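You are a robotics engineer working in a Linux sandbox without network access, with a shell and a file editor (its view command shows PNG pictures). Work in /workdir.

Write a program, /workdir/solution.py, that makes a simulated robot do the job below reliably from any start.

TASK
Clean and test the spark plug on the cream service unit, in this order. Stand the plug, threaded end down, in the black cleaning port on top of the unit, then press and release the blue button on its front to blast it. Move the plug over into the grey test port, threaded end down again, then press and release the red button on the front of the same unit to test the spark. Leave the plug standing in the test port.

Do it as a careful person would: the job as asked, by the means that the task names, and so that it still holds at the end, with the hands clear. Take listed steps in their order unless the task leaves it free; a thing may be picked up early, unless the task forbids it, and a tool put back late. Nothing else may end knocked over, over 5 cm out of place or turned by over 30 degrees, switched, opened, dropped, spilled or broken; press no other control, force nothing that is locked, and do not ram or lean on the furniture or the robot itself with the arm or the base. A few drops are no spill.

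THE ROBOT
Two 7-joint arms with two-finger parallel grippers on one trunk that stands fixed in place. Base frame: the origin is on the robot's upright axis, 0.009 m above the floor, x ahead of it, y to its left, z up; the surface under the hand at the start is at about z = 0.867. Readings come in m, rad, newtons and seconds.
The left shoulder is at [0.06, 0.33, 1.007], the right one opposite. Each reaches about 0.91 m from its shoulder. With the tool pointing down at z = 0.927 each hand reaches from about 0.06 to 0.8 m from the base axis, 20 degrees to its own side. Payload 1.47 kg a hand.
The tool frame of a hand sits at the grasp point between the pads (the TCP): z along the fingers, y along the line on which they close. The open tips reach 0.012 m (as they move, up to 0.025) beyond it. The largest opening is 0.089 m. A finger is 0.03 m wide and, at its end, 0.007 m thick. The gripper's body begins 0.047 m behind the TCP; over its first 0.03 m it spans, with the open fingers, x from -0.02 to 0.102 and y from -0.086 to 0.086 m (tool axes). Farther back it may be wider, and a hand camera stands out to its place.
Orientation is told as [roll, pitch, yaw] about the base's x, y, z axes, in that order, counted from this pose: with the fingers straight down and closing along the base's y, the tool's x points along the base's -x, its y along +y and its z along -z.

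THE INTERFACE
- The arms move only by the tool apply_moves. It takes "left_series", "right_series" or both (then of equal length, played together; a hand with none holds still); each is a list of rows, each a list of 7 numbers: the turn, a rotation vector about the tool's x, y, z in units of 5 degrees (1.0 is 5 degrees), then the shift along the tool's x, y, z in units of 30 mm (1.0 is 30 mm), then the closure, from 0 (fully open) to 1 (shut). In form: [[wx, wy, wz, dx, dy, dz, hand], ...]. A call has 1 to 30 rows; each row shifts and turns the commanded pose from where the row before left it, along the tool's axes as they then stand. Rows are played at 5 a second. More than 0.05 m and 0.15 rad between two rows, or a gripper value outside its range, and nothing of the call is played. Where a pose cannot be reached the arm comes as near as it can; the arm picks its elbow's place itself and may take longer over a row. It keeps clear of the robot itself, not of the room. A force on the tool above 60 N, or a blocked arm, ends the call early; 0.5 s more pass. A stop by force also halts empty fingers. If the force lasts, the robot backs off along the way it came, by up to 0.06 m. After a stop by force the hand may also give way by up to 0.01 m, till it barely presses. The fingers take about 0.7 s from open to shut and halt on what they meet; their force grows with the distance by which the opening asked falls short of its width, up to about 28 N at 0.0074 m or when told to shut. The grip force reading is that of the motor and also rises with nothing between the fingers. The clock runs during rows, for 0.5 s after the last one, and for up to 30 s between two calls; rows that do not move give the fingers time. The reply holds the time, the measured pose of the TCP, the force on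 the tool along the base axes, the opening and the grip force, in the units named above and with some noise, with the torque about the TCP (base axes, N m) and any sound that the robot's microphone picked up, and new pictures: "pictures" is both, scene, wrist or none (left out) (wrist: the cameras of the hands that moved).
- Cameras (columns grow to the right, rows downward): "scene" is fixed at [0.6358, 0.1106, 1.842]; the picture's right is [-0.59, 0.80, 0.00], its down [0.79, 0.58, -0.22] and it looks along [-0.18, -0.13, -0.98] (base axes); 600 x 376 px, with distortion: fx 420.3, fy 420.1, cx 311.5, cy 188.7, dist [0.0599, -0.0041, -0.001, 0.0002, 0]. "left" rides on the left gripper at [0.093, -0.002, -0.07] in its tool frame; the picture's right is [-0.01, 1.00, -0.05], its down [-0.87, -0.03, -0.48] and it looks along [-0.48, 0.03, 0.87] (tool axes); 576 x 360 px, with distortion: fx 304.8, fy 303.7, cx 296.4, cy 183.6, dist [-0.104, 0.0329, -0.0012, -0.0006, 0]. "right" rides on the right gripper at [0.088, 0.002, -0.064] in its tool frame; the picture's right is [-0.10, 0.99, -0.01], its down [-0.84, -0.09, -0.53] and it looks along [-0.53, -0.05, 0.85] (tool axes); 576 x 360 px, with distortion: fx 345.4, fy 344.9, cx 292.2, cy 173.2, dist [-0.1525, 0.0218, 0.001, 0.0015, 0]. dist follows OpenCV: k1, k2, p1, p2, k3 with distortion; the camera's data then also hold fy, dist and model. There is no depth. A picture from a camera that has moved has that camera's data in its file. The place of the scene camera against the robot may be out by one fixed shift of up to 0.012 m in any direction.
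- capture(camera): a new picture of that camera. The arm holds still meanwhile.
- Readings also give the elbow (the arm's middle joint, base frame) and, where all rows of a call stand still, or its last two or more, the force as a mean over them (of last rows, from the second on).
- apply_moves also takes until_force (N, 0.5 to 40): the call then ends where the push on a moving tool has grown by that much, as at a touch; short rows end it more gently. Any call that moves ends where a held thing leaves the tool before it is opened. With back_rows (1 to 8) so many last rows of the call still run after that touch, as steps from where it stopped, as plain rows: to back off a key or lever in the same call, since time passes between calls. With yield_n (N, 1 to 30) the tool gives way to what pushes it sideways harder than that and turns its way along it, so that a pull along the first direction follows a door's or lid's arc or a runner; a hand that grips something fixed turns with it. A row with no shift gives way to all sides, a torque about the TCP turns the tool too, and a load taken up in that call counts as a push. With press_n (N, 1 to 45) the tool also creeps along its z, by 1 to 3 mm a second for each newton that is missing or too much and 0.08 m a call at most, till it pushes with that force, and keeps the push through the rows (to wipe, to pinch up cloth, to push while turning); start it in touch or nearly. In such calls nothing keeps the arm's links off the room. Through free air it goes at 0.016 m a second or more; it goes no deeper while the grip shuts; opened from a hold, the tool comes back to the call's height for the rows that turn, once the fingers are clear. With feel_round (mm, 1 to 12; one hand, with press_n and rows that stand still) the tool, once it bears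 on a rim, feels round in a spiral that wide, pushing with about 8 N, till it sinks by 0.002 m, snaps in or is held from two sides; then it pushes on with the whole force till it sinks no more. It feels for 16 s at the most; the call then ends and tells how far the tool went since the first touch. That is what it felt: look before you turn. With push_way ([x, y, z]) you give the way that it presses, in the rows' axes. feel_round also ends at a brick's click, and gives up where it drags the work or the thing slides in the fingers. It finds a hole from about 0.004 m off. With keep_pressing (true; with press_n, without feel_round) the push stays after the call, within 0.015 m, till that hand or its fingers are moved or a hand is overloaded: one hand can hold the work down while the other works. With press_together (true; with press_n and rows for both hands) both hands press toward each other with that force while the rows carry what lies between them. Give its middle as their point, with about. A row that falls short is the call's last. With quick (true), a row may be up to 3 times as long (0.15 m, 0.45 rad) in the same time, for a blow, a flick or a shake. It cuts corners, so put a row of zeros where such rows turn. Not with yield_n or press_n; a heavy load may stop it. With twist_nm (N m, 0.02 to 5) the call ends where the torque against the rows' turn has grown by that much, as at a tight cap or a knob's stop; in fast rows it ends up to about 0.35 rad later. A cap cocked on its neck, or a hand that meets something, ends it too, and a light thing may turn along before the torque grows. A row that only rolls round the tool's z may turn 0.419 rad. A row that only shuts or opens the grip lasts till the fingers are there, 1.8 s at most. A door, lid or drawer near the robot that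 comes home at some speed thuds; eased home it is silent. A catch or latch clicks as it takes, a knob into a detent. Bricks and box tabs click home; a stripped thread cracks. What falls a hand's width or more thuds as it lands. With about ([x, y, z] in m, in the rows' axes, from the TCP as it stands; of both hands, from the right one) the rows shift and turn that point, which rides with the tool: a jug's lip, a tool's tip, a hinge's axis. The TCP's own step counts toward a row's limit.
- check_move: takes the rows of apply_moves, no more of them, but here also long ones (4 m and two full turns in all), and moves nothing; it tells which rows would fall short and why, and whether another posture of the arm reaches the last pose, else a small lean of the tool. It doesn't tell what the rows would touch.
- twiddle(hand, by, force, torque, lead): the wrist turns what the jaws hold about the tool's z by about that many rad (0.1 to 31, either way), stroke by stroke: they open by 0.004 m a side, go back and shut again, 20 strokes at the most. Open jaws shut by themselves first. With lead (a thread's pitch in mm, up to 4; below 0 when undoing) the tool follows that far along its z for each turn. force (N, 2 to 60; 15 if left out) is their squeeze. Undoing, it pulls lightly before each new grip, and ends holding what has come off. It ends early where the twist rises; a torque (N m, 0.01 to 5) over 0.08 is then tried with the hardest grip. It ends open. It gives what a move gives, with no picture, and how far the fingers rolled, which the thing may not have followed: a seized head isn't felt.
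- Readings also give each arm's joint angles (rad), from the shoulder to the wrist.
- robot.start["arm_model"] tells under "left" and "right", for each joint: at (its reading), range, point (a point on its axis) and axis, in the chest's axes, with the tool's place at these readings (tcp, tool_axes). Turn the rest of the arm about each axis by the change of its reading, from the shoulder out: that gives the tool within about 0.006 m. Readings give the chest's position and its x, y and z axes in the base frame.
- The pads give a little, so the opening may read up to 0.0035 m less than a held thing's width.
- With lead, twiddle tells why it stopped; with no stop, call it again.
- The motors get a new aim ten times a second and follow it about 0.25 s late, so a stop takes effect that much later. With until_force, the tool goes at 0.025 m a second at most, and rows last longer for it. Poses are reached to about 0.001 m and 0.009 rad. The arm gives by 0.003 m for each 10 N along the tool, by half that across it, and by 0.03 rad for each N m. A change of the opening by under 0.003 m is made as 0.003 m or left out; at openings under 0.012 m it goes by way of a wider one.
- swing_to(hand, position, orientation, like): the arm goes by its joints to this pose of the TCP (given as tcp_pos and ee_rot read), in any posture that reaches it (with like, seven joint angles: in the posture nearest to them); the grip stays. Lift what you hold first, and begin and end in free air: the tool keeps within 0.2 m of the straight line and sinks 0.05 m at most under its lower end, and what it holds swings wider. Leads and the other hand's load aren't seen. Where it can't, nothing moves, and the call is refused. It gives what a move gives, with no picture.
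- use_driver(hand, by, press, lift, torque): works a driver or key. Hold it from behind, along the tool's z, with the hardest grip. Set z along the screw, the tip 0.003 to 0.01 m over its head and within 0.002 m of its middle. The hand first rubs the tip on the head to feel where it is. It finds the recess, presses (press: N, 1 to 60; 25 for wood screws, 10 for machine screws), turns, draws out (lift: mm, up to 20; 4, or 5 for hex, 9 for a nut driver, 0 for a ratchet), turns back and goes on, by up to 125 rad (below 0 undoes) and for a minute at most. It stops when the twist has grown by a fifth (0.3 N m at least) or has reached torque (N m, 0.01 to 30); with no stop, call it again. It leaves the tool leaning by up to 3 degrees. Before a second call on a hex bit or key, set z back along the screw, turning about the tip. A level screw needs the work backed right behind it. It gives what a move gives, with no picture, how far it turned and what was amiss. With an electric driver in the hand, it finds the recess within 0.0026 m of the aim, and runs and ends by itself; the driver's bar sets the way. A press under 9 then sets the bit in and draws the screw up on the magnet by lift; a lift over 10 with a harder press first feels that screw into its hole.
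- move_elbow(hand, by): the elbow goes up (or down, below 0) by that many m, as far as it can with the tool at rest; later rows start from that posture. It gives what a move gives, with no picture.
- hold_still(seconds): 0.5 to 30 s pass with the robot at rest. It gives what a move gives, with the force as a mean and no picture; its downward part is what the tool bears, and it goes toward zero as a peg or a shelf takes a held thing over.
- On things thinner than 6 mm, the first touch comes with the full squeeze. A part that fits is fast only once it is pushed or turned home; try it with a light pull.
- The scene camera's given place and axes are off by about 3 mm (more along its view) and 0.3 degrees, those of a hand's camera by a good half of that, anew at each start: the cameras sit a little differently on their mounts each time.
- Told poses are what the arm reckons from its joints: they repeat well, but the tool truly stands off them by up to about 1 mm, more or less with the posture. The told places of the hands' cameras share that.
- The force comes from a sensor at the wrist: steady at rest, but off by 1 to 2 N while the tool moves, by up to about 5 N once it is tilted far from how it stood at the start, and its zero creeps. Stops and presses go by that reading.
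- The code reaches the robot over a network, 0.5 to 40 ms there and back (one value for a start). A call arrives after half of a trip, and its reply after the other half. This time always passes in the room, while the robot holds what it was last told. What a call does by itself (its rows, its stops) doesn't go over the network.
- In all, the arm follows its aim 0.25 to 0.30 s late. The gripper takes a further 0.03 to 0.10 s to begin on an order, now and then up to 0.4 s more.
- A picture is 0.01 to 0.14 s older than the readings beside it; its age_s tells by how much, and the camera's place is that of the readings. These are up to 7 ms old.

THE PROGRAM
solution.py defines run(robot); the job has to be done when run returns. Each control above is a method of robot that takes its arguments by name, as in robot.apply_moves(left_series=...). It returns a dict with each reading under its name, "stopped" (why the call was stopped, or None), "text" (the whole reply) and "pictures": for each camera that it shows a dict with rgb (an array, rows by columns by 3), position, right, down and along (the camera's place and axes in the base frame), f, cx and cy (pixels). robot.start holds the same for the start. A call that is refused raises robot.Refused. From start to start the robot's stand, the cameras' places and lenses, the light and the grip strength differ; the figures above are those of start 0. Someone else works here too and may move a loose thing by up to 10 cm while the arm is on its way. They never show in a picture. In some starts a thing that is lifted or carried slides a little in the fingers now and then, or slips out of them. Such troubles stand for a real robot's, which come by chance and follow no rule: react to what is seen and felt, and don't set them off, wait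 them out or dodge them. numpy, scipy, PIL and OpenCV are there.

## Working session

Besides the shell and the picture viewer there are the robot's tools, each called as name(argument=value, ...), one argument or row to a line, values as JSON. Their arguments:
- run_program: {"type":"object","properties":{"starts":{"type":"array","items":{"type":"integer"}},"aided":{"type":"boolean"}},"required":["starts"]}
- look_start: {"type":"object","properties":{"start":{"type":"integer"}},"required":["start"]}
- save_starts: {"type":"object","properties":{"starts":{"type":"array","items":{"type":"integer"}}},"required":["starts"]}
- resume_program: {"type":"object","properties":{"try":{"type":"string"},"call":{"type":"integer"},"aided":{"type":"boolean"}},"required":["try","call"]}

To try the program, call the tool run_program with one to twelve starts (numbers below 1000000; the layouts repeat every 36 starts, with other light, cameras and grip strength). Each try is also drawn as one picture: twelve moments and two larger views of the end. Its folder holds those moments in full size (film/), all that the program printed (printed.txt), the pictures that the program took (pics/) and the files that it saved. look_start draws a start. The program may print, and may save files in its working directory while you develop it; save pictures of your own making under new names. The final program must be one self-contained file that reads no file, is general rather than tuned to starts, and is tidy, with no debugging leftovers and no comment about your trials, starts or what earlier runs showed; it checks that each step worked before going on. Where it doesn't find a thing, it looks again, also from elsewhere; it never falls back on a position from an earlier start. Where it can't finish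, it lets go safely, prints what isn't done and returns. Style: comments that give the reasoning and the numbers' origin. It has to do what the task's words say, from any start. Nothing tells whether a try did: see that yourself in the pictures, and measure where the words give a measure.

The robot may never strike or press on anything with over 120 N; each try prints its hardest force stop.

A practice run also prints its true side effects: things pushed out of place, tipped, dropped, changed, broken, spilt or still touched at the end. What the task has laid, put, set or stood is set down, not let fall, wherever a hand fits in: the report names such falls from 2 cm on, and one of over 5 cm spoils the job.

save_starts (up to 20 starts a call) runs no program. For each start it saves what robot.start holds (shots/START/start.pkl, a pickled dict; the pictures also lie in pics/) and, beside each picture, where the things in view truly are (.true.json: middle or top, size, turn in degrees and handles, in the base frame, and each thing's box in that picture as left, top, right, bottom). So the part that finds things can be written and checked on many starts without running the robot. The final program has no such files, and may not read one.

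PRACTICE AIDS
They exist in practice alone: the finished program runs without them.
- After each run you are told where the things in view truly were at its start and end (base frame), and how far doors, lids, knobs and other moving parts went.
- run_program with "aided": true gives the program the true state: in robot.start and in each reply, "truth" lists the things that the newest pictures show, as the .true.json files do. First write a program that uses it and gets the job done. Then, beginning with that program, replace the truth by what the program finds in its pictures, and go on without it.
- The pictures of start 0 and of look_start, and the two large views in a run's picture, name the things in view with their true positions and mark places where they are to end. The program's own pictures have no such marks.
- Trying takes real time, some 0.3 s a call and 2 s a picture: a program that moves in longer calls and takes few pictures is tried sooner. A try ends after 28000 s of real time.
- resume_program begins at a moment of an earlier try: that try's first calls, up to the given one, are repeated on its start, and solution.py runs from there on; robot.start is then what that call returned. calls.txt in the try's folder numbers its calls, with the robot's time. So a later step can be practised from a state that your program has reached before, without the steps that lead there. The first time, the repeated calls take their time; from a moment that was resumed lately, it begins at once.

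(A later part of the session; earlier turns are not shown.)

```bash
cd /workdir && ls && ls dev src && cat src/a_shapes.py && cat src/b_vision.py
```

```text
dev
pics
runs
shots
solution.py
src
start0
summ.py
dev:
cam.py
data.py
e1.py
e2.py
e3.py
lib0.py
mont.py
t1.py

src:
a_shapes.py
b_vision.py
"""Clean and test a spark plug on the cream service unit.

The overhead camera finds the unit roughly. A hand camera then fits the
outlines of the unit, the plug stand and the plug in several pictures. The plug
is taken from the side by its insulator and lowered into a port by touch; the
buttons are pressed with the shut fingertips. Every transfer begins and ends by
looking where the plug is, so a plug that was moved or has slipped out is
simply fetched from where it is now.

Lengths are in m, angles in rad and forces in N unless a name says otherwise.
"""
from collections import namedtuple
from itertools import product

import cv2
import numpy as np
from scipy.optimize import least_squares
from scipy.spatial.transform import Rotation

UP = np.array([0.0, 0.0, 1.0])

# ------------------------------------------------------------------- shapes --
# Measured on rectified close-ups and given at scale 1; the workplace is larger
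# or smaller as a whole, and its scale is fitted in the pictures.
# Unit axes: origin on its top midway between the ports, x away from its front.
UNIT_BOX = ((-0.100, -0.125, -0.110), (0.090, 0.125, 0.0))
FRONT_X, BENCH_Z = UNIT_BOX[0][0], UNIT_BOX[0][2]
PORT_Y = {"cleaning": 0.065, "test": -0.065}
COLLAR_RADIUS = {"cleaning": 0.031, "test": 0.023}
BORE_RADIUS = 0.0115
SEAT_DEPTH = 0.030  # of the ports and of the stand's pockets alike
BUTTON_FACE = {"blue": (-0.113, 0.065, -0.070), "red": (-0.113, -0.065, -0.074)}
BUTTON_RADIUS = 0.0105
DISPLAY_CENTRE, DISPLAY_HALF = (-0.101, 0.0, -0.030), (0.034, 0.014)
WINDOW_CENTRE, WINDOW_RADIUS = (-0.102, -0.065, -0.036), 0.018
# Stand axes: origin in the middle of its top, y along the row of pockets.
STAND_BOX = ((-0.020, -0.080, -0.038), (0.020, 0.080, 0.0))
STAND_FOOT_BOX = ((-0.025, -0.085, -0.038), (0.025, 0.085, -0.030))
POCKET_Y, POCKET_HALF = (-0.060, -0.020, 0.020, 0.060), 0.012
# The plug from its threaded end up: (from, to, radius).
THREAD = (0.0, 0.019, 0.0070)
HEXAGON = (0.019, 0.035, 0.0091)
INSULATOR = (0.035, 0.072, 0.0053)
TERMINAL = (0.072, 0.081, 0.0030)
PLUG_PARTS = (THREAD, HEXAGON, INSULATOR, TERMINAL)
PLUG_LENGTH = TERMINAL[1]


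class Trouble(Exception):
    """A step did not work; the text says how."""


def normed(v):
    v = np.asarray(v, float)
    return v / np.linalg.norm(v, axis=-1, keepdims=True)


def heading(yaw):
    return np.array([np.cos(yaw), np.sin(yaw), 0.0])


def across(axis):
    """Two unit vectors square to the axis and to each other."""
    first = normed(np.cross(axis, np.eye(3)[np.argmin(np.abs(axis))]))
    return first, np.cross(axis, first)


class Frame:
    """Place, turn about the vertical and scale of a thing on the bench."""

    def __init__(self, origin, yaw, scale):
        self.origin, self.yaw, self.scale = np.array(origin, float), yaw, scale
        self.axes = np.array([heading(yaw), heading(yaw + np.pi / 2), UP])

    def world(self, points):
        return self.origin + self.scale * np.asarray(points, float) @ self.axes

    def local(self, points):
        return (points - self.origin) @ self.axes.T / self.scale

    def changed(self, by):
        """Shifted by by[:3], turned by by[3] and grown by by[4]."""
        return Frame(self.origin + by[:3], self.yaw + by[3], self.scale + by[4])


class Plug:
    """The plug: centre of its threaded end, and the way to its terminal."""

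    def __init__(self, foot, axis, scale):
        self.foot, self.axis, self.scale = np.array(foot, float), normed(axis), scale

    def at(self, length):
        return self.foot + self.scale * length * self.axis

    @property
    def middle(self):
        return self.at(PLUG_LENGTH / 2)

    @property
    def upright(self):
        return self.axis[2] > 0.9  # it can lean some 15 degrees in a seat

    def changed(self, by):
        """Shifted by by[:3] and tilted about its middle by by[3] and by[4]."""
        first, second = across(self.axis)
        axis = normed(self.axis + by[3] * first + by[4] * second)
        return Plug(self.middle + by[:3] - self.scale * PLUG_LENGTH / 2 * axis, axis, self.scale)


# ----------------------------------------------------------------- pictures --
class View:
    """One picture with its camera model."""

    def __init__(self, picture):
        # Grain is smoothed and the exposure divided out, so that one contrast
        # threshold serves every camera and light.
        rgb = cv2.GaussianBlur(np.asarray(picture["rgb"], np.float32), (0, 0), 0.6)
        self.image = rgb / max(float(np.median(rgb)), 1.0)
        self.usable = np.zeros(rgb.shape[:2], np.float32)
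        self.usable[2:-2, 2:-2] = 1
        self.position = np.array(picture["position"], float)
        self.axes = np.array([picture[name] for name in ("right", "down", "along")], float)
        self.focal = np.array([picture["f"], picture.get("fy", picture["f"])], float)
        self.centre = np.array([picture["cx"], picture["cy"]], float)
        self.dist = np.array(picture.get("dist", np.zeros(5)), float)

    def project(self, points):
        """Pixels of base-frame points, by OpenCV's lens model."""
        seen = (points - self.position) @ self.axes.T
        depth = np.maximum(seen[..., 2], 1e-3)
        # The lens polynomial folds back far outside the picture, hence the clip.
        x, y = (np.clip(seen[..., i] / depth, -1.5, 1.5) for i in (0, 1))
        k1, k2, p1, p2, k3 = self.dist
        r2 = x * x + y * y
        radial = np.maximum(1 + r2 * (k1 + r2 * (k2 + r2 * k3)), 0.7)
        bent = np.stack([x * radial + 2 * p1 * x * y + p2 * (r2 + 2 * x * x),
                         y * radial + 2 * p2 * x * y + p1 * (r2 + 2 * y * y)], -1)
        return bent * self.focal + self.centre

    def hide(self, corners):
        """Mark as unusable what the convex body with these corners covers."""
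        hull = cv2.convexHull(np.round(self.project(corners)).astype(np.int32))
        cv2.fillConvexPoly(self.usable, hull, 0)

    def sample(self, pixels):
        """Colours at a 2D array of pixels, and which of them are usable."""
        pixels = np.asarray(pixels, np.float32)
        colours = cv2.remap(self.image, pixels, None, cv2.INTER_LINEAR,
                            borderMode=cv2.BORDER_REPLICATE)
        return colours, cv2.remap(self.usable, pixels, None, cv2.INTER_LINEAR) > 0.99

    def plan(self, frame, half, cell):
        """The picture redrawn on the frame's level plane, as (lightness, yellowness).

        Both are logarithms, so exposure and colour cast only add a constant.
        """
        ticks = np.arange(-half, half + cell / 2, cell)
        x, y = np.meshgrid(ticks, ticks, indexing="ij")
        colours, usable = self.sample(self.project(frame.world(np.dstack([x, y, 0 * x]))))
        colours[~usable] = np.median(self.image[::8, ::8], axis=(0, 1))
        red, green, blue = np.moveaxis(np.log(colours + 0.15), -1, 0)  # 0.15 tames dark grain
        return np.dstack([(red + green) / 2, 2 * ((red + green) / 2 - blue)])


# --------------------------------------------- rough search: seen from above --
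# (lightness, yellowness) of the materials against the bench, as View.plan gives them.
BENCH, CREAM, BLACK = (0.0, 0.0), (0.35, 0.75), (-0.8, 0.0)
WOOD, POCKET, CERAMIC = (0.2, 1.1), (-0.4, 0.7), (0.7, 0.0)


class Sketch:
    """A drawing of a thing from above, in its own axes, to be sought in a picture."""

    def __init__(self, half_x, half_y, cell, ground):
        self.cell = cell
        self.x, self.y = np.meshgrid(np.arange(-half_x, half_x + cell / 2, cell),
                                     np.arange(-half_y, half_y + cell / 2, cell), indexing="ij")
        self.image = np.full(self.x.shape + (2,), ground, np.float32)

    def box(self, low, high, colour):
        self.image[(self.x >= low[0]) & (self.x <= high[0])
                   & (self.y >= low[1]) & (self.y <= high[1])] = colour

    def disc(self, y, radius, colour):
        self.image[np.hypot(self.x, self.y - y) <= radius] = colour

    def seek(self, view, frames, half):
        """Best match within half of each frame's origin: (correlation, frame), best first."""
        found = []
        for frame in frames:
            plan = view.plan(frame, half, self.cell)
            # A faint chequer keeps featureless ground from matching by chance.
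            plan[::2, ::2] += 0.1
            match = cv2.matchTemplate(plan, self.image, cv2.TM_CCOEFF_NORMED)
            i, j = np.unravel_index(np.argmax(match), match.shape)
            origin = frame.world([i * self.cell - half - self.x[0, 0],
                                  j * self.cell - half - self.y[0, 0], 0])
            found.append((match[i, j], Frame(origin, frame.yaw, frame.scale)))
        return sorted(found, key=lambda item: -item[0])


def rough_unit(view):
    """The unit to about 2 cm, or None."""
    sketch = Sketch(0.126, 0.150, 0.006, BENCH)
    sketch.box(*UNIT_BOX, CREAM)
    sketch.disc(PORT_Y["cleaning"], COLLAR_RADIUS["cleaning"], BLACK)
    sketch.disc(PORT_Y["test"], COLLAR_RADIUS["test"], BENCH)

    def frames(towards, yaws, scales):
        # One picture cannot tell size from distance. But the bench grows with
        # the workplace: the unit's top is about 1.02 m times the scale high.
        # This only seeds the search; the hand camera measures the height.
        for yaw, scale in product(yaws, scales):
            length = (1.02 * scale - view.position[2]) / towards[2]
            yield Frame(view.position + length * towards, yaw, scale)

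    every_way = np.radians(np.arange(-180, 180, 8))
    _, unit = sketch.seek(view, frames(view.axes[2], every_way, (0.93, 1.0, 1.07)), 0.72)[0]
    finer = frames(unit.origin - view.position, unit.yaw + np.radians(np.arange(-6, 7, 2)),
                   np.arange(0.88, 1.125, 0.01))
    match, unit = sketch.seek(view, finer, 0.18)[0]
    return unit if match > 0.65 else None


def rough_stand(view, unit):
    """The plug stand to about 5 mm and its match; it is sought round the unit's front."""
    sketch = Sketch(0.032, 0.092, 0.002, BENCH)
    sketch.box(*STAND_BOX, WOOD)
    for y in POCKET_Y:
        sketch.box((-POCKET_HALF, y - POCKET_HALF), (POCKET_HALF, y + POCKET_HALF), POCKET)
    origin = unit.world([2 * FRONT_X, 0, BENCH_Z - STAND_BOX[0][2]])
    turns = unit.yaw + np.radians(np.arange(-90, 90, 4))
    return sketch.seek(view, [Frame(origin, yaw, unit.scale) for yaw in turns], 0.28)[0]


def rough_lying_plugs(view, unit):
    """Likely places of a plug that lies on the bench or on the unit."""
    plugs = []
    for ground, centre, half in ((BENCH, (-0.15, 0, BENCH_Z), 0.40),
                                 (BENCH, (-0.20, 0, BENCH_Z), 0.14), (CREAM, (0, 0, 0), 0.16)):
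        sketch = Sketch(0.046, 0.014, 0.002, ground)
        for (low, high, radius), colour in ((THREAD, BLACK), (HEXAGON, BENCH),
                                            (INSULATOR, CERAMIC)):
            sketch.box((low - PLUG_LENGTH / 2, -radius), (high - PLUG_LENGTH / 2, radius), colour)
        origin = unit.world(np.add(centre, HEXAGON[2] * UP))
        frames = [Frame(origin, yaw, unit.scale) for yaw in np.radians(np.arange(0, 360, 10))]
        kept = []
        for _, frame in sketch.seek(view, frames, half):
            if len(kept) < 3 and all(np.linalg.norm(frame.origin - p.middle) > 0.02 for p in kept):
                kept.append(Plug(frame.world([-PLUG_LENGTH / 2, 0, 0]), frame.axes[0], unit.scale))
        plugs += kept
    return plugs


# ------------------------------------------------- exact places: edge fitting --
# An outline is an array of edge points, each with three rows: its place, the
# edge's direction and the way out of the shape. The unit's and the stand's
# outlines are all of dark shapes on a lighter ground.
def circle(centre, first, second, radius, count):
    turn = np.linspace(0, 2 * np.pi, count, endpoint=False)[:, None]
    out = np.cos(turn) * first + np.sin(turn) * second
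    along = np.cos(turn) * second - np.sin(turn) * first
    return np.stack([centre + radius * out, along, out], 1)


def line(start, end, out, count):
    share = (np.arange(count)[:, None] + 0.5) / count
    points = start + share * (end - start)
    return np.stack(np.broadcast_arrays(points, normed(end - start), out), 1)


def rectangle(centre, first, second, count):
    """first and second reach from the centre to the sides."""
    return np.concatenate([line(centre + out - along, centre + out + along, normed(out), count)
                           for out, along in ((first, second), (-first, second),
                                              (second, first), (-second, first))])


def unit_outline(unit, view):
    """Bores, black collar, display and spark window, and which points face the camera."""
    x, y, z = unit.scale * unit.axes
    parts = [circle(unit.world([0, side, SEAT_DEPTH]), x, y, BORE_RADIUS, 40)
             for side in PORT_Y.values()]
    seen = [np.ones(80, bool)]
    # Against the cream top one sees the far half of the collar's rim and the
    # near half of its foot.
    for height, side in ((SEAT_DEPTH, -1), (0, 1)):
        rim = circle(unit.world([0, PORT_Y["cleaning"], height]), x, y,
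                     COLLAR_RADIUS["cleaning"], 40)
        parts.append(rim)
        seen.append(side * np.sum(rim[:, 2] * (view.position - rim[:, 0]), 1) > 0)
    parts.append(rectangle(unit.world(DISPLAY_CENTRE), DISPLAY_HALF[0] * y, DISPLAY_HALF[1] * z, 8))
    parts.append(circle(unit.world(WINDOW_CENTRE), y, z, WINDOW_RADIUS, 16))
    facing = normed(unit.world(DISPLAY_CENTRE) - view.position) @ unit.axes[0]
    seen.append(np.full(48, facing > 0.35))
    return np.concatenate(parts), np.concatenate(seen)


def stand_outline(stand, _view):
    """The mouths of the four pockets."""
    x, y, _ = POCKET_HALF * stand.scale * stand.axes
    points = np.concatenate([rectangle(stand.world([0, side, 0]), x, y, 5) for side in POCKET_Y])
    return points, np.ones(len(points), bool)


def plug_outline(plug, view):
    """Flanks and end circles of the plug's parts, and which points are not hidden."""
    side = normed(np.cross(plug.axis, view.position - plug.middle))
    front = np.cross(side, plug.axis)
    parts = []
    for low, high, radius in PLUG_PARTS:
        radius *= plug.scale
        for out in (side, -side):
            parts.append(line(plug.at(low) + radius * out, plug.at(high) + radius * out, out,
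                              round((high - low) / 0.003)))
        parts += [circle(plug.at(end), side, front, radius, 16) for end in (low, high)]
    points = np.concatenate(parts)
    # A point is hidden if its line of sight runs through the plug itself.
    steps = np.geomspace(0.001, 0.06, 20)[:, None, None]
    sight = (points[:, 0] + steps * normed(view.position - points[:, 0]) - plug.foot) / plug.scale
    height = sight @ plug.axis
    distance = np.linalg.norm(np.cross(sight, plug.axis), axis=-1)
    seen = np.ones(len(points), bool)
    for low, high, radius in PLUG_PARTS:
        seen &= ~np.any((height > low) & (height < high) & (distance < 0.97 * radius), 0)
    if plug.upright:  # its lower end is then inside a seat or under the fingers
        seen &= (points[:, 0] - plug.at(HEXAGON[1] - 0.001)) @ plug.axis > 0
    return points, seen


def drawn(outline, thing, view):
    """An outline's visible points: their numbers, places and outward normals in the picture."""
    points, seen = outline(thing, view)
    place, along, out = np.moveaxis(points[seen], 1, 0)
    pixel = view.project(place)
    tangent = normed(view.project(place + 1e-4 * along) - pixel + 1e-9)
    normal = tangent[:, ::-1] * [1, -1]
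    outward = np.sum(normal * (view.project(place + 1e-4 * out) - pixel), 1)
    return np.flatnonzero(seen), place, normal * np.where(outward < 0, -1, 1)[:, None]


def contrast(outline, view, pixels, normals):
    """How well the picture shows the outline's kind of edge here, and where it can tell."""
    outside, usable_outside = view.sample(pixels + normals)
    inside, usable_inside = view.sample(pixels - normals)
    if outline is plug_outline:  # lighter than some grounds, darker than others
        step = np.sqrt(np.mean((outside - inside) ** 2, -1))
    else:
        step = np.maximum(np.mean(outside - inside, -1), 0)
    usable = usable_outside & usable_inside
    return step * usable, usable


def best_shift(outline, thing, views, reach, cell, width=1.0):
    """Try level shifts of up to reach: the best one's score (0 to 1) and the shifted thing.

    Edges are felt over width pixels to each side; more forgives a rougher guess.
    """
    ticks = np.arange(-reach, reach + cell / 2, cell)
    shifts = np.array(list(product(ticks, ticks, [0.0])))
    total, count, points = np.zeros(len(shifts)), np.zeros(len(shifts)), 0
    for view in views:
        _, place, normal = drawn(outline, thing, view)
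        step, usable = contrast(outline, view, view.project(place + shifts[:, None]), width * normal)
        total += np.sum(step ** 2 / (step ** 2 + 0.12 ** 2), 1)  # grain is about 0.03
        count += usable.sum(1)
        points = max(points, len(place))
    scores = total / np.maximum(count, 0.7 * points)  # a glimpse of a thing proves little
    best = np.argmax(scores)
    return scores[best], thing.changed(np.r_[shifts[best], 0, 0])


def fit(outline, thing, views, doubt, reaches=(3, 2, 1.5)):
    """Move the thing till its outline lies on the pictures' edges: (score, thing).

    doubt tells how far off each of its five values may be; reaches tell, for
    each round, within how many pixels an edge is looked for.
    """
    doubt = np.maximum(doubt, 1e-6)
    change = np.zeros(5)  # in units of the doubt
    for reach in reaches:
        offsets = np.arange(-reach, reach + 0.1, 0.25)
        pairs = []
        for view in views:
            index, place, normal = drawn(outline, thing.changed(change * doubt), view)
            pixel = view.project(place)
            step, usable = contrast(outline, view, pixel + offsets[:, None, None] * normal, normal)
            peak = np.argmax(step, 0)
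            good = usable.all(0) & (step.max(0) > 0.06) & (peak > 0) & (peak < len(offsets) - 1)
            edge = pixel + offsets[peak, None] * normal
            pairs.append((view, index[good], edge[good], normal[good]))

        def misfit(trial):
            moved = thing.changed(trial * doubt)
            gaps = np.concatenate([
                np.sum((view.project(outline(moved, view)[0][index, 0]) - edge) * normal, 1)
                for view, index, edge, normal in pairs])
            # Gaps of over a pixel are mostly other things' edges: they count less.
            return np.r_[np.sign(gaps) * np.sqrt(np.log1p(gaps ** 2)), trial]

        change = least_squares(misfit, change, method="lm", max_nfev=36).x
    return best_shift(outline, thing.changed(change * doubt), views, 0, 1)
```

```bash
cd /workdir && cat dev/lib0.py && cat dev/e2.py && cat dev/data.py && cat dev/t1.py && cat dev/cam.py && cat dev/mont.py && cat summ.py
```

```text
import numpy as np, cv2, pickle
from scipy.spatial.transform import Rotation as Rot
np.set_printoptions(precision=4,suppress=True,linewidth=200)
import builtins
_log=open('log.txt','w')
def print(*a): builtins.print(*a,file=_log,flush=True)
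UP=np.array([0,0,1.]); DOWN=np.diag([-1.,1,-1])
def unit(v): v=np.asarray(v,float); return v/np.linalg.norm(v)
def aim(yaw,pitch,roll=0.):
    z=np.array([np.cos(yaw)*np.cos(pitch),np.sin(yaw)*np.cos(pitch),-np.sin(pitch)])
    y=np.array([np.sin(yaw),-np.cos(yaw),0]); x=np.cross(y,z)
    return np.column_stack([x,y,z])@Rot.from_rotvec([0,0,roll]).as_matrix()
class Kin:
    def __init__(s,start,hand):
        m=start['arm_model'][hand]; C=np.array(start['chest axes']).T; o=np.array(start['chest position'])
        s.at=np.array(m['at']); s.lo,s.hi=np.array(m['range']).T
        s.pt=np.array(m['point'])@C.T+o; s.ax=np.array([unit(C@a) for a in m['axis']])
        s.tcp=C@m['tcp']+o; s.R=C@np.array(m['tool_axes']).T; s.shoulder=s.pt[0]
    def fk(s,q):
        R=np.eye(3);t=np.zeros(3);P=[];A=[]
        Rs=Rot.from_rotvec(s.ax*(q-s.at)[:,None]).as_matrix()
        for p,a,Ri in zip(s.pt,s.ax,Rs):
            P.append(R@p+t);A.append(R@a); t=t+R@(p-Ri@p); R=R@Ri
        return R@s.tcp+t,R@s.R,np.array(P),np.array(A)
    def ik(s,p,R,q0,n=80):
        q=np.array(q0,float)
        for i in range(n):
            pp,RR,P,A=s.fk(q)
            e=np.r_[p-pp,0.3*Rot.from_matrix(R@RR.T).as_rotvec()]
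            if np.linalg.norm(e)<1e-4: break
            J=np.vstack([np.cross(A,pp-P).T,0.3*A.T])
            dq=J.T@np.linalg.solve(J@J.T+(1e-5+0.1*e@e)*np.eye(6),e)
            q=np.clip(q+dq,s.lo+0.03,s.hi-0.03)
        return q,np.linalg.norm(e)
class Bot:
    def __init__(s,robot):
        s.r=robot;s.last=robot.start;s.grip={'left':0.,'right':0.};s.shots=[];s.cmd={h:s.pose(h) for h in s.grip}
        if 'arm_model' in robot.start: s.kin={h:Kin(robot.start,h) for h in s.grip}
    def pose(s,h):
        return np.array(s.last[h+'_tcp_pos']),Rot.from_euler('xyz',s.last[h+'_ee_rot']).as_matrix()@DOWN
    def q(s,h): return np.array(s.last[h+'_joint angles'])
    def note(s,rep):
        s.last={**s.last,**rep}
        x=[(k,v) for k,v in rep.items() if not k.startswith(('left','right','chest','text','clock','truth','pic','stopped'))]
        if x: print('EXTRA',x)
        return rep
    def swing(s,h,p,R,like=None):
        kw={} if like is None else {'like':[float(x) for x in like]}
        rep=s.note(s.r.swing_to(hand=h,position=[float(x) for x in p],orientation=Rot.from_matrix(R@DOWN).as_euler('xyz').tolist(),**kw))
        s.cmd[h]=s.pose(h) if rep['stopped'] else (np.array(p),R);s.rep(h,p,R,'swing');return rep
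    def rep(s,h,p,R,w):
        pp,RR=s.pose(h)
        print(w,h,'t',s.last['clock'],'err',(pp-p)*1000,'%.2f'%np.degrees(Rot.from_matrix(R@RR.T).magnitude()),'F',s.last[h+'_ft_force'],'w',s.last[h+'_width'],s.last[h+'_grasp_force'],'q',s.q(h),s.last['stopped'])
    def move(s,h,p=None,R=None,grip=None,step=0.03,turn=0.12,rest=0,**kw):
        p0,R0=s.cmd[h]; p=p0 if p is None else np.array(p); R=R0 if R is None else R
        if grip is not None: s.grip[h]=grip
        w=Rot.from_matrix(R0.T@R).as_rotvec()
        n=max(1,int(np.ceil(max(np.linalg.norm(p-p0)/step,np.linalg.norm(w)/turn))))
        rows=[]
        for i in range(n):
            Ri=R0@Rot.from_rotvec(w*i/n).as_matrix()
            rows.append([*(np.degrees(w/n)/5),*(Ri.T@(p-p0)/n/0.03),s.grip[h]])
        rows+=[[0]*6+[s.grip[h]]]*rest
        rows=np.array(rows,float).tolist()
        for i in range(0,len(rows),30):
            rep=s.note(s.r.apply_moves(**{h+'_series':rows[i:i+30]},**kw))
            if rep['stopped']: break
        s.cmd[h]=s.pose(h) if rep['stopped'] else (p,R);s.rep(h,p,R,'move')
        extra=[l for l in rep['text'].split('\n') if not l.startswith(('left','right','chest','clock'))]
        if extra: print('TEXT',extra)
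        if not rep['stopped'] and np.linalg.norm(s.pose(h)[0]-p)>0.008:
            print('SHORT',rep['text']);print('CHECK',s.r.check_move(**{h+'_series':rows[:30]}))
            s.swing(h,p,R,s.kin[h].ik(p,R,s.q(h)*[1,1,0,1,0,1,0],200)[0])
        return rep
    def snap(s,c,tag=''):
        rep=s.r.capture(camera=c)
        s.shots.append(dict(tag=tag,cam=c,pic=rep['pictures'][c],truth=rep.get('truth'),state={k:v for k,v in s.last.items() if k not in('pictures','truth')}))
        return rep
    def save(s): pickle.dump(s.shots,open('shots.pkl','wb'))
def truths(rep):
    t=rep['truth']
    if isinstance(t,dict): t=t.get('things',t)
    return {x['name']:x for x in t}
def run(robot):
    b=Bot(robot)
    try: Job(b,robot).go()
    finally: b.save()
class Job:
    def __init__(s,b,robot):
        s.b=b;s.r=robot;T=truths(robot.start);s.T=T
        s.c=np.array(T['plug cleaning port']['top']);s.t=np.array(T['plug test port']['top'])
        s.k=np.linalg.norm(s.c-s.t)/0.13;s.Y=unit(s.c-s.t);s.X=np.cross(s.Y,UP);s.m=(s.c+s.t)/2
        s.btn={'blue':np.array(T['plug blast button']['handles'][0]),'red':np.array(T['spark test button']['handles'][0])}
        s.active=None
    def yaw(s,h,p): return np.arctan2(*(p-s.b.kin[h].shoulder)[1::-1])
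    def ik(s,h,p,R):
        y=s.yaw(h,p)*(-1 if h=='left' else 1)
        return s.b.kin[h].ik(p,R,[y,0.3,0,1.5,0,0.3,0],200)
    def plug(s,cam,tag):
        rep=s.b.snap(cam,tag);t=truths(rep).get('used spark plug')
        if t is None: t=truths(s.b.snap('scene',tag)).get('used spark plug')
        if t is None: print('PLUG',tag,'unseen');return None
        c=np.array(t['centre'])
        o=''
        if cam!='scene':
            p,R=s.b.pose(cam);o=R.T@(c-p)*1000
        print('PLUG',tag,c,'tilt',t['tilt'],'in tool',o)
        return c-0.0405*s.k*UP
    def hold(s,h,foot,pit):
        R=aim(s.yaw(h,foot),pit);return foot+0.060*s.k*UP-0.009*R[:,2],R
    def pitch(s,h,places):
        for d in (20,17,14):
            if all(s.ik(h,*s.hold(h,p+z*UP+0.003*s.X,np.radians(d)))[1]<3e-4 for p in places for z in (0,0.045)): return np.radians(d)
    def park(s,h):
        sh=s.b.kin[h].shoulder;p,R=s.b.pose(h)
        g=np.array([0.36,sh[1]*1.2,s.m[2]+0.25])
        if h==s.active:
            R=aim(s.yaw(h,g),np.radians(70));s.b.swing(h,g,R,s.ik(h,g,R)[0])
        else:
            g[2]=max(g[2],p[2]);s.b.move(h,g,step=0.045)
    def use(s,h):
        if s.active==h: return
        s.park('left' if h=='right' else 'right');s.active=h
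        p=s.m-0.19*s.k*s.X+0.12*UP;R=aim(s.yaw(h,p),np.radians(25));p=p-0.07*R[:,2]
        s.b.swing(h,p,R,s.ik(h,p,R)[0]);s.b.move(h,grip=0);s.plug(h,'overview')
    def overview(s,h,tag):
        p=s.m-0.19*s.k*s.X+0.12*UP;R=aim(s.yaw(h,p),np.radians(25));p=p-0.07*R[:,2]
        s.b.swing(h,p,R,s.ik(h,p,R)[0]);s.b.move(h,grip=0);s.plug(h,tag)
    def carry(s,h,dst,pit,first=False):
        b=s.b;s.use(h)
        high=s.m[2]+0.03*s.k+0.012
        p,R=s.hold(h,dst,pit);d=unit(R[:,2]*[1,1,0])
        b.move(h,p-0.06*d+0.06*UP,R,grip=0);b.snap(h,'port a')
        b.move(h,p-0.01*d+0.04*UP,R,grip=0);b.snap(h,'port b')
        b.move(h,p-0.06*d+0.08*UP,R,grip=0)
        foot=s.plug('scene','before')
        p,R=s.hold(h,foot,pit);pre=p-0.07*R[:,2]
        b.move(h,[pre[0],pre[1],s.m[2]+0.14],R)
        b.move(h,pre,R);foot=s.plug(h,'pre')
        p,R=s.hold(h,foot,pit)
        b.move(h,p-0.02*R[:,2],R,grip=0.3);foot=s.plug(h,'close')
        p,R=s.hold(h,foot,pit)
        b.move(h,p,R,step=0.01);b.move(h,p,R);s.plug(h,'at')
        b.move(h,grip=1);s.plug(h,'held')
        b.move(h,s.hold(h,np.r_[foot[:2],high],pit)[0],step=0.02);s.plug(h,'lifted')
        p,R=s.hold(h,np.r_[dst[:2],high],pit)
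        b.move(h,p,R,step=0.02);b.move(h,p,R);s.plug(h,'over')
        if b.last[h+'_width']<0.004:
            print('LOST');b.snap('scene','lost');b.move(h,p-0.1*d+0.05*UP,grip=0);s.overview(h,'lost');return False
        p,R=s.hold(h,dst,pit)
        if dst[2]<s.m[2]-0.02: b.move(h,p+0.04*UP,R,step=0.02);b.move(h,p+0.04*UP,R)
        b.move(h,p-0.004*UP,R,step=0.004,until_force=4);s.plug(h,'in')
        b.move(h,grip=0.3)
        b.move(h,p-0.03*R[:,2],R);s.plug(h,'released')
        b.move(h,p-0.07*R[:,2],R,grip=0);s.plug(h,'back')
        pre=p-0.09*R[:,2];b.move(h,[pre[0],pre[1],s.m[2]+0.14],R)
        return True
    def press(s,name):
        b=s.b;P=s.btn[name]
        done=False
        for h in (s.active,'left' if s.active=='right' else 'right'):
            for pit in (56,50):
                ya=np.arctan2(s.X[1],s.X[0])
                R=aim(ya,np.radians(pit),np.pi/2*(1 if name=='blue' else -1))
                up=R[:,1]*np.sign(R[2,1])
                p=P+0.002*UP-0.0235*R[:,2]-0.006*up
                if s.ik(h,p+0.015*s.X,R)[1]<3e-4: done=True;break
            if done:break
        print('PRESS',name,h,pit,done)
        s.use(h)
        a=p-0.005*s.X;top=a-0.17*R[:,2]
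        b.move(h,grip=1)
        b.swing(h,top+0.05*UP,R,s.ik(h,top+0.05*UP,R)[0])
        b.move(h,a-0.06*R[:,2],R);b.snap(h,'button a')
        b.move(h,a,R,step=0.01);b.snap(h,'button b')
        for i in range(1,12):
            rep=b.move(h,a+0.0015*i*s.X,R,until_force=30,rest=2)
            T=truths(s.r.capture(camera='scene'));t=T.get('plug blast button' if name=='blue' else 'spark test button',{})
            f=np.array(rep[h+'_ft_force'])@s.X
            print('BTN',i,'%.1f'%((b.pose(h)[0]-p)@s.X*1000),'%.1f'%f,t.get('now'),[(k,v) for k,v in rep.items() if not k.startswith(('left','right','chest','text','clock','truth','pic'))])
            if f<-14: break
        print(rep['text'][-300:])
        b.snap(h,'pressed')
        rep=b.move(h,a,R);print(rep['text'][-200:])
        b.move(h,top,R);b.move(h,top+0.05*UP,R)
        s.overview(h,'after '+name)
    def go(s):
        foot=s.plug('scene','start')
        hs=sorted(['left','right'],key=lambda h:np.linalg.norm(s.m-s.b.kin[h].shoulder))
        both=[(h,s.pitch(h,[s.c,s.t])) for h in hs];both=[x for x in both if x[1]]
        print('PLAN',both)
        if both: (h1,p1)=(h2,p2)=both[0]
        else: h1,h2='left','right';p1=s.pitch(h1,[s.c]);p2=s.pitch(h2,[s.t]);print('PLAN',p1,p2)
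        if not s.carry(h1,s.c,p1): return
        s.press('blue')
        if h1!=h2:
            if not s.carry(h1,foot,p1): return
        if not s.carry(h2,s.t,p2): return
        s.press('red')
import pickle,glob,numpy as np,re
np.set_printoptions(precision=1,suppress=True,linewidth=200)
from scipy.spatial.transform import Rotation as Rot
def aided():
    rs={}
    for r in sorted(glob.glob('runs/00[456]_start*')): rs[int(r.split('start')[1])]=r
    return [(s,rs[s]) for s in sorted(rs)]
def load(r): return pickle.load(open(r+'/shots.pkl','rb'))
def tr(sh): return {t['name']:t for t in sh['truth']}
def true_unit(S,Frame):
    T={}
    for sh in S[::-1]: T.update(tr(sh))
    c=np.array(T['plug cleaning port']['top']);t=np.array(T['plug test port']['top'])
    b=np.array(T['plug blast button']['handles'][0]);r=np.array(T['spark test button']['handles'][0])
    from scipy.optimize import least_squares
    M=[(0,.065,0),(0,-.065,0),(-.113,.065,-.07),(-.113,-.065,-.074)]
    x=least_squares(lambda x:(Frame(x[:3],x[3],x[4]).world(M)-[c,t,b,r]).ravel(),np.r_[c,0,1]).x
    return Frame(x[:3],x[3],x[4]),T
def toolpose(sh,h=None):
    h=h or sh['cam'];st=sh['state']
    return np.array(st[h+'_tcp_pos']),Rot.from_euler('xyz',st[h+'_ee_rot']).as_matrix()@np.diag([-1,1,-1])
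import sys,time;sys.path.insert(0,'dev')
from data import *
exec(open('src/a_shapes.py').read()+open('src/b_vision.py').read())
for s,r in aided():
    S=load(r);U,T=true_unit(S,Frame);t=time.time()
    sc=View(S[0]['pic']);u=rough_unit(sc);t1=time.time()-t
    e=lambda u:np.r_[(u.origin-U.origin)*1000,np.degrees(u.yaw-U.yaw),100*(u.scale-U.scale)]
    o=f'{s} {e(u)}'
    V=[View(sh['pic']) for sh in S[1:4]]
    sc1,u=max((best_shift(unit_outline,u.changed([0,0,0,y,0]),V[:1],0.036,0.002,3) for y in (-0.04,0,0.04)),key=lambda x:x[0])
    sc2,u=fit(unit_outline,u,V[:1],[.02,.02,.02,.05,.02],(8,4,2));o+=f' {sc1:.2f} {sc2:.2f} {e(u)}'
    sc3,u=fit(unit_outline,u,V,[.02,.02,.02,.05,.02],(12,6,3,2));o+=f' {sc3:.2f} {e(u)}'
    m,st=rough_stand(sc,u);m2,st=rough_stand(V[0],u);ts=T['spark plug stand']
    q,st=fit(stand_outline,st,V[:1],[.005,.005,.001,.05,0])
    print(o,'| stand %.2f %.2f %.2f'%(m,m2,q),(st.origin-ts['centre'])[:2]*1000,'%.0f'%(np.degrees(st.yaw)-ts['yaw']-90),'t %.1f %.1f'%(t1,time.time()-t))
import numpy as np,cv2
class View:
    def __init__(s,p):
        s.rgb=np.asarray(p['rgb']);s.pos=np.array(p['position'],float)
        u,_,vt=np.linalg.svd(np.array([p['right'],p['down'],p['along']],float));s.R=u@vt
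        s.K=np.array([[p['f'],0,p['cx']],[0,p.get('fy',p['f']),p['cy']],[0,0,1.]]);s.d=np.array(p.get('dist',np.zeros(5)),float)
    def px(s,P):
        c=(np.asarray(P,float)-s.pos)@s.R.T;x=c[...,0]/c[...,2];y=c[...,1]/c[...,2];r=x*x+y*y;k1,k2,p1,p2,k3=s.d
        g=1+r*(k1+r*(k2+r*k3))
        return np.stack([(x*g+2*p1*x*y+p2*(r+2*x*x))*s.K[0,0]+s.K[0,2],(y*g+p1*(r+2*y*y)+2*p2*x*y)*s.K[1,1]+s.K[1,2]],-1)
    def ray(s,uv):
        n=cv2.undistortPoints(np.array(uv,float).reshape(-1,1,2),s.K,s.d)[:,0]
        d=np.c_[n,np.ones(len(n))]@s.R;return d/np.linalg.norm(d,axis=1)[:,None]
    def ortho(s,o,a,b,ar,br,res):
        A,B=np.meshgrid(np.arange(ar[0],ar[1],res),np.arange(br[0],br[1],res))
        uv=s.px(o+A[...,None]*a+B[...,None]*b).astype(np.float32)
        return cv2.remap(s.rgb,uv[...,0],uv[...,1],cv2.INTER_CUBIC)
def grid(im,ar,br,res,st):
    im=im.copy()
    for v in np.arange(np.ceil(ar[0]/st-1e-6)*st,ar[1],st):
        x=int(round((v-ar[0])/res));im[::4,x]=(0,255,255);cv2.putText(im,'%d'%round(v*1000),(x+1,10),0,0.35,(255,255,0))
    for v in np.arange(np.ceil(br[0]/st-1e-6)*st,br[1],st):
        x=int(round((v-br[0])/res));im[x,::4]=(0,255,255);cv2.putText(im,'%d'%round(v*1000),(0,x-1),0,0.35,(255,255,0))
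    return im
import sys,pickle,cv2,numpy as np
def mont(ims,out,cols=3):
    H=max(i.shape[0] for i in ims);W=max(i.shape[1] for i in ims)
    ims=[np.pad(i,((0,H-i.shape[0]),(0,W-i.shape[1]),(0,0))) for i in ims]
    while len(ims)%cols: ims.append(ims[0]*0)
    cv2.imwrite(out,np.vstack([np.hstack(ims[i:i+cols]) for i in range(0,len(ims),cols)])[:,:,::-1])
if __name__=='__main__':
    S=pickle.load(open(sys.argv[1]+'/shots.pkl','rb'))
    idx=[int(x) for x in sys.argv[2:]] or range(len(S))
    mont([cv2.putText(S[i]['pic']['rgb'].copy(),f"{i} {S[i]['cam']} {S[i]['tag']}",(5,18),0,0.6,(255,255,0),2) for i in idx],'pics/m.png')
import json,glob,pickle,numpy as np,sys,os
def truth(s):
    T={}
    for f in glob.glob(f'shots/{s}/pics/*.true.json'):
        for t in json.load(open(f))['things']: T[t['name']]=t
    return T
def start(s): return pickle.load(open(f'shots/{s}/start.pkl','rb'))
def allstarts(): return sorted(int(x) for x in os.listdir('shots'))
if __name__=='__main__':
  np.set_printoptions(precision=4,suppress=True,linewidth=200)
  for s in allstarts():
    T=truth(s)
    c=np.array(T['plug cleaning port']['top']);t=np.array(T['plug test port']['top'])
    b=np.array(T['plug blast button']['handles'][0]);r=np.array(T['spark test button']['handles'][0])
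    p=np.array(T['used spark plug']['centre']);p[2]=T['used spark plug']['foot_top_z'][1]
    k=np.linalg.norm(c-t)/0.13
    y=(c-t)/np.linalg.norm(c-t);x=np.cross(y,[0,0,1]);R=np.array([x,y,[0,0,1]]);m=(c+t)/2
    print(s,m,'yaw %.0f k %.3f'%(np.degrees(np.arctan2(x[1],x[0])),k),R@(b-m)/k,R@(r-m)/k,R@(p-m)/k,'%.4f'%(T['used spark plug']['size'][2]/k), T['used spark plug']['tilt'])
```

```bash
cd /workdir && python3 dev/mont.py runs/004_start0 0 1 2 3 5 6 7 8 9 2>&1 || ls runs
```

```text
(no output)
```

```bash
cd /workdir && ls runs && cat runs/*start6/printed.txt | tail -20 | cut -c1-400
```

```text
003_start0
004_start0
004_start14
005_start1
005_start10
005_start11
005_start12
005_start2
005_start3
005_start4
005_start5
005_start6
005_start7
005_start8
005_start9
006_start1
006_start13
006_start15
006_start16
006_start17
006_start18
006_start19
006_start20
006_start21
006_start22
006_start23
007_start0
```

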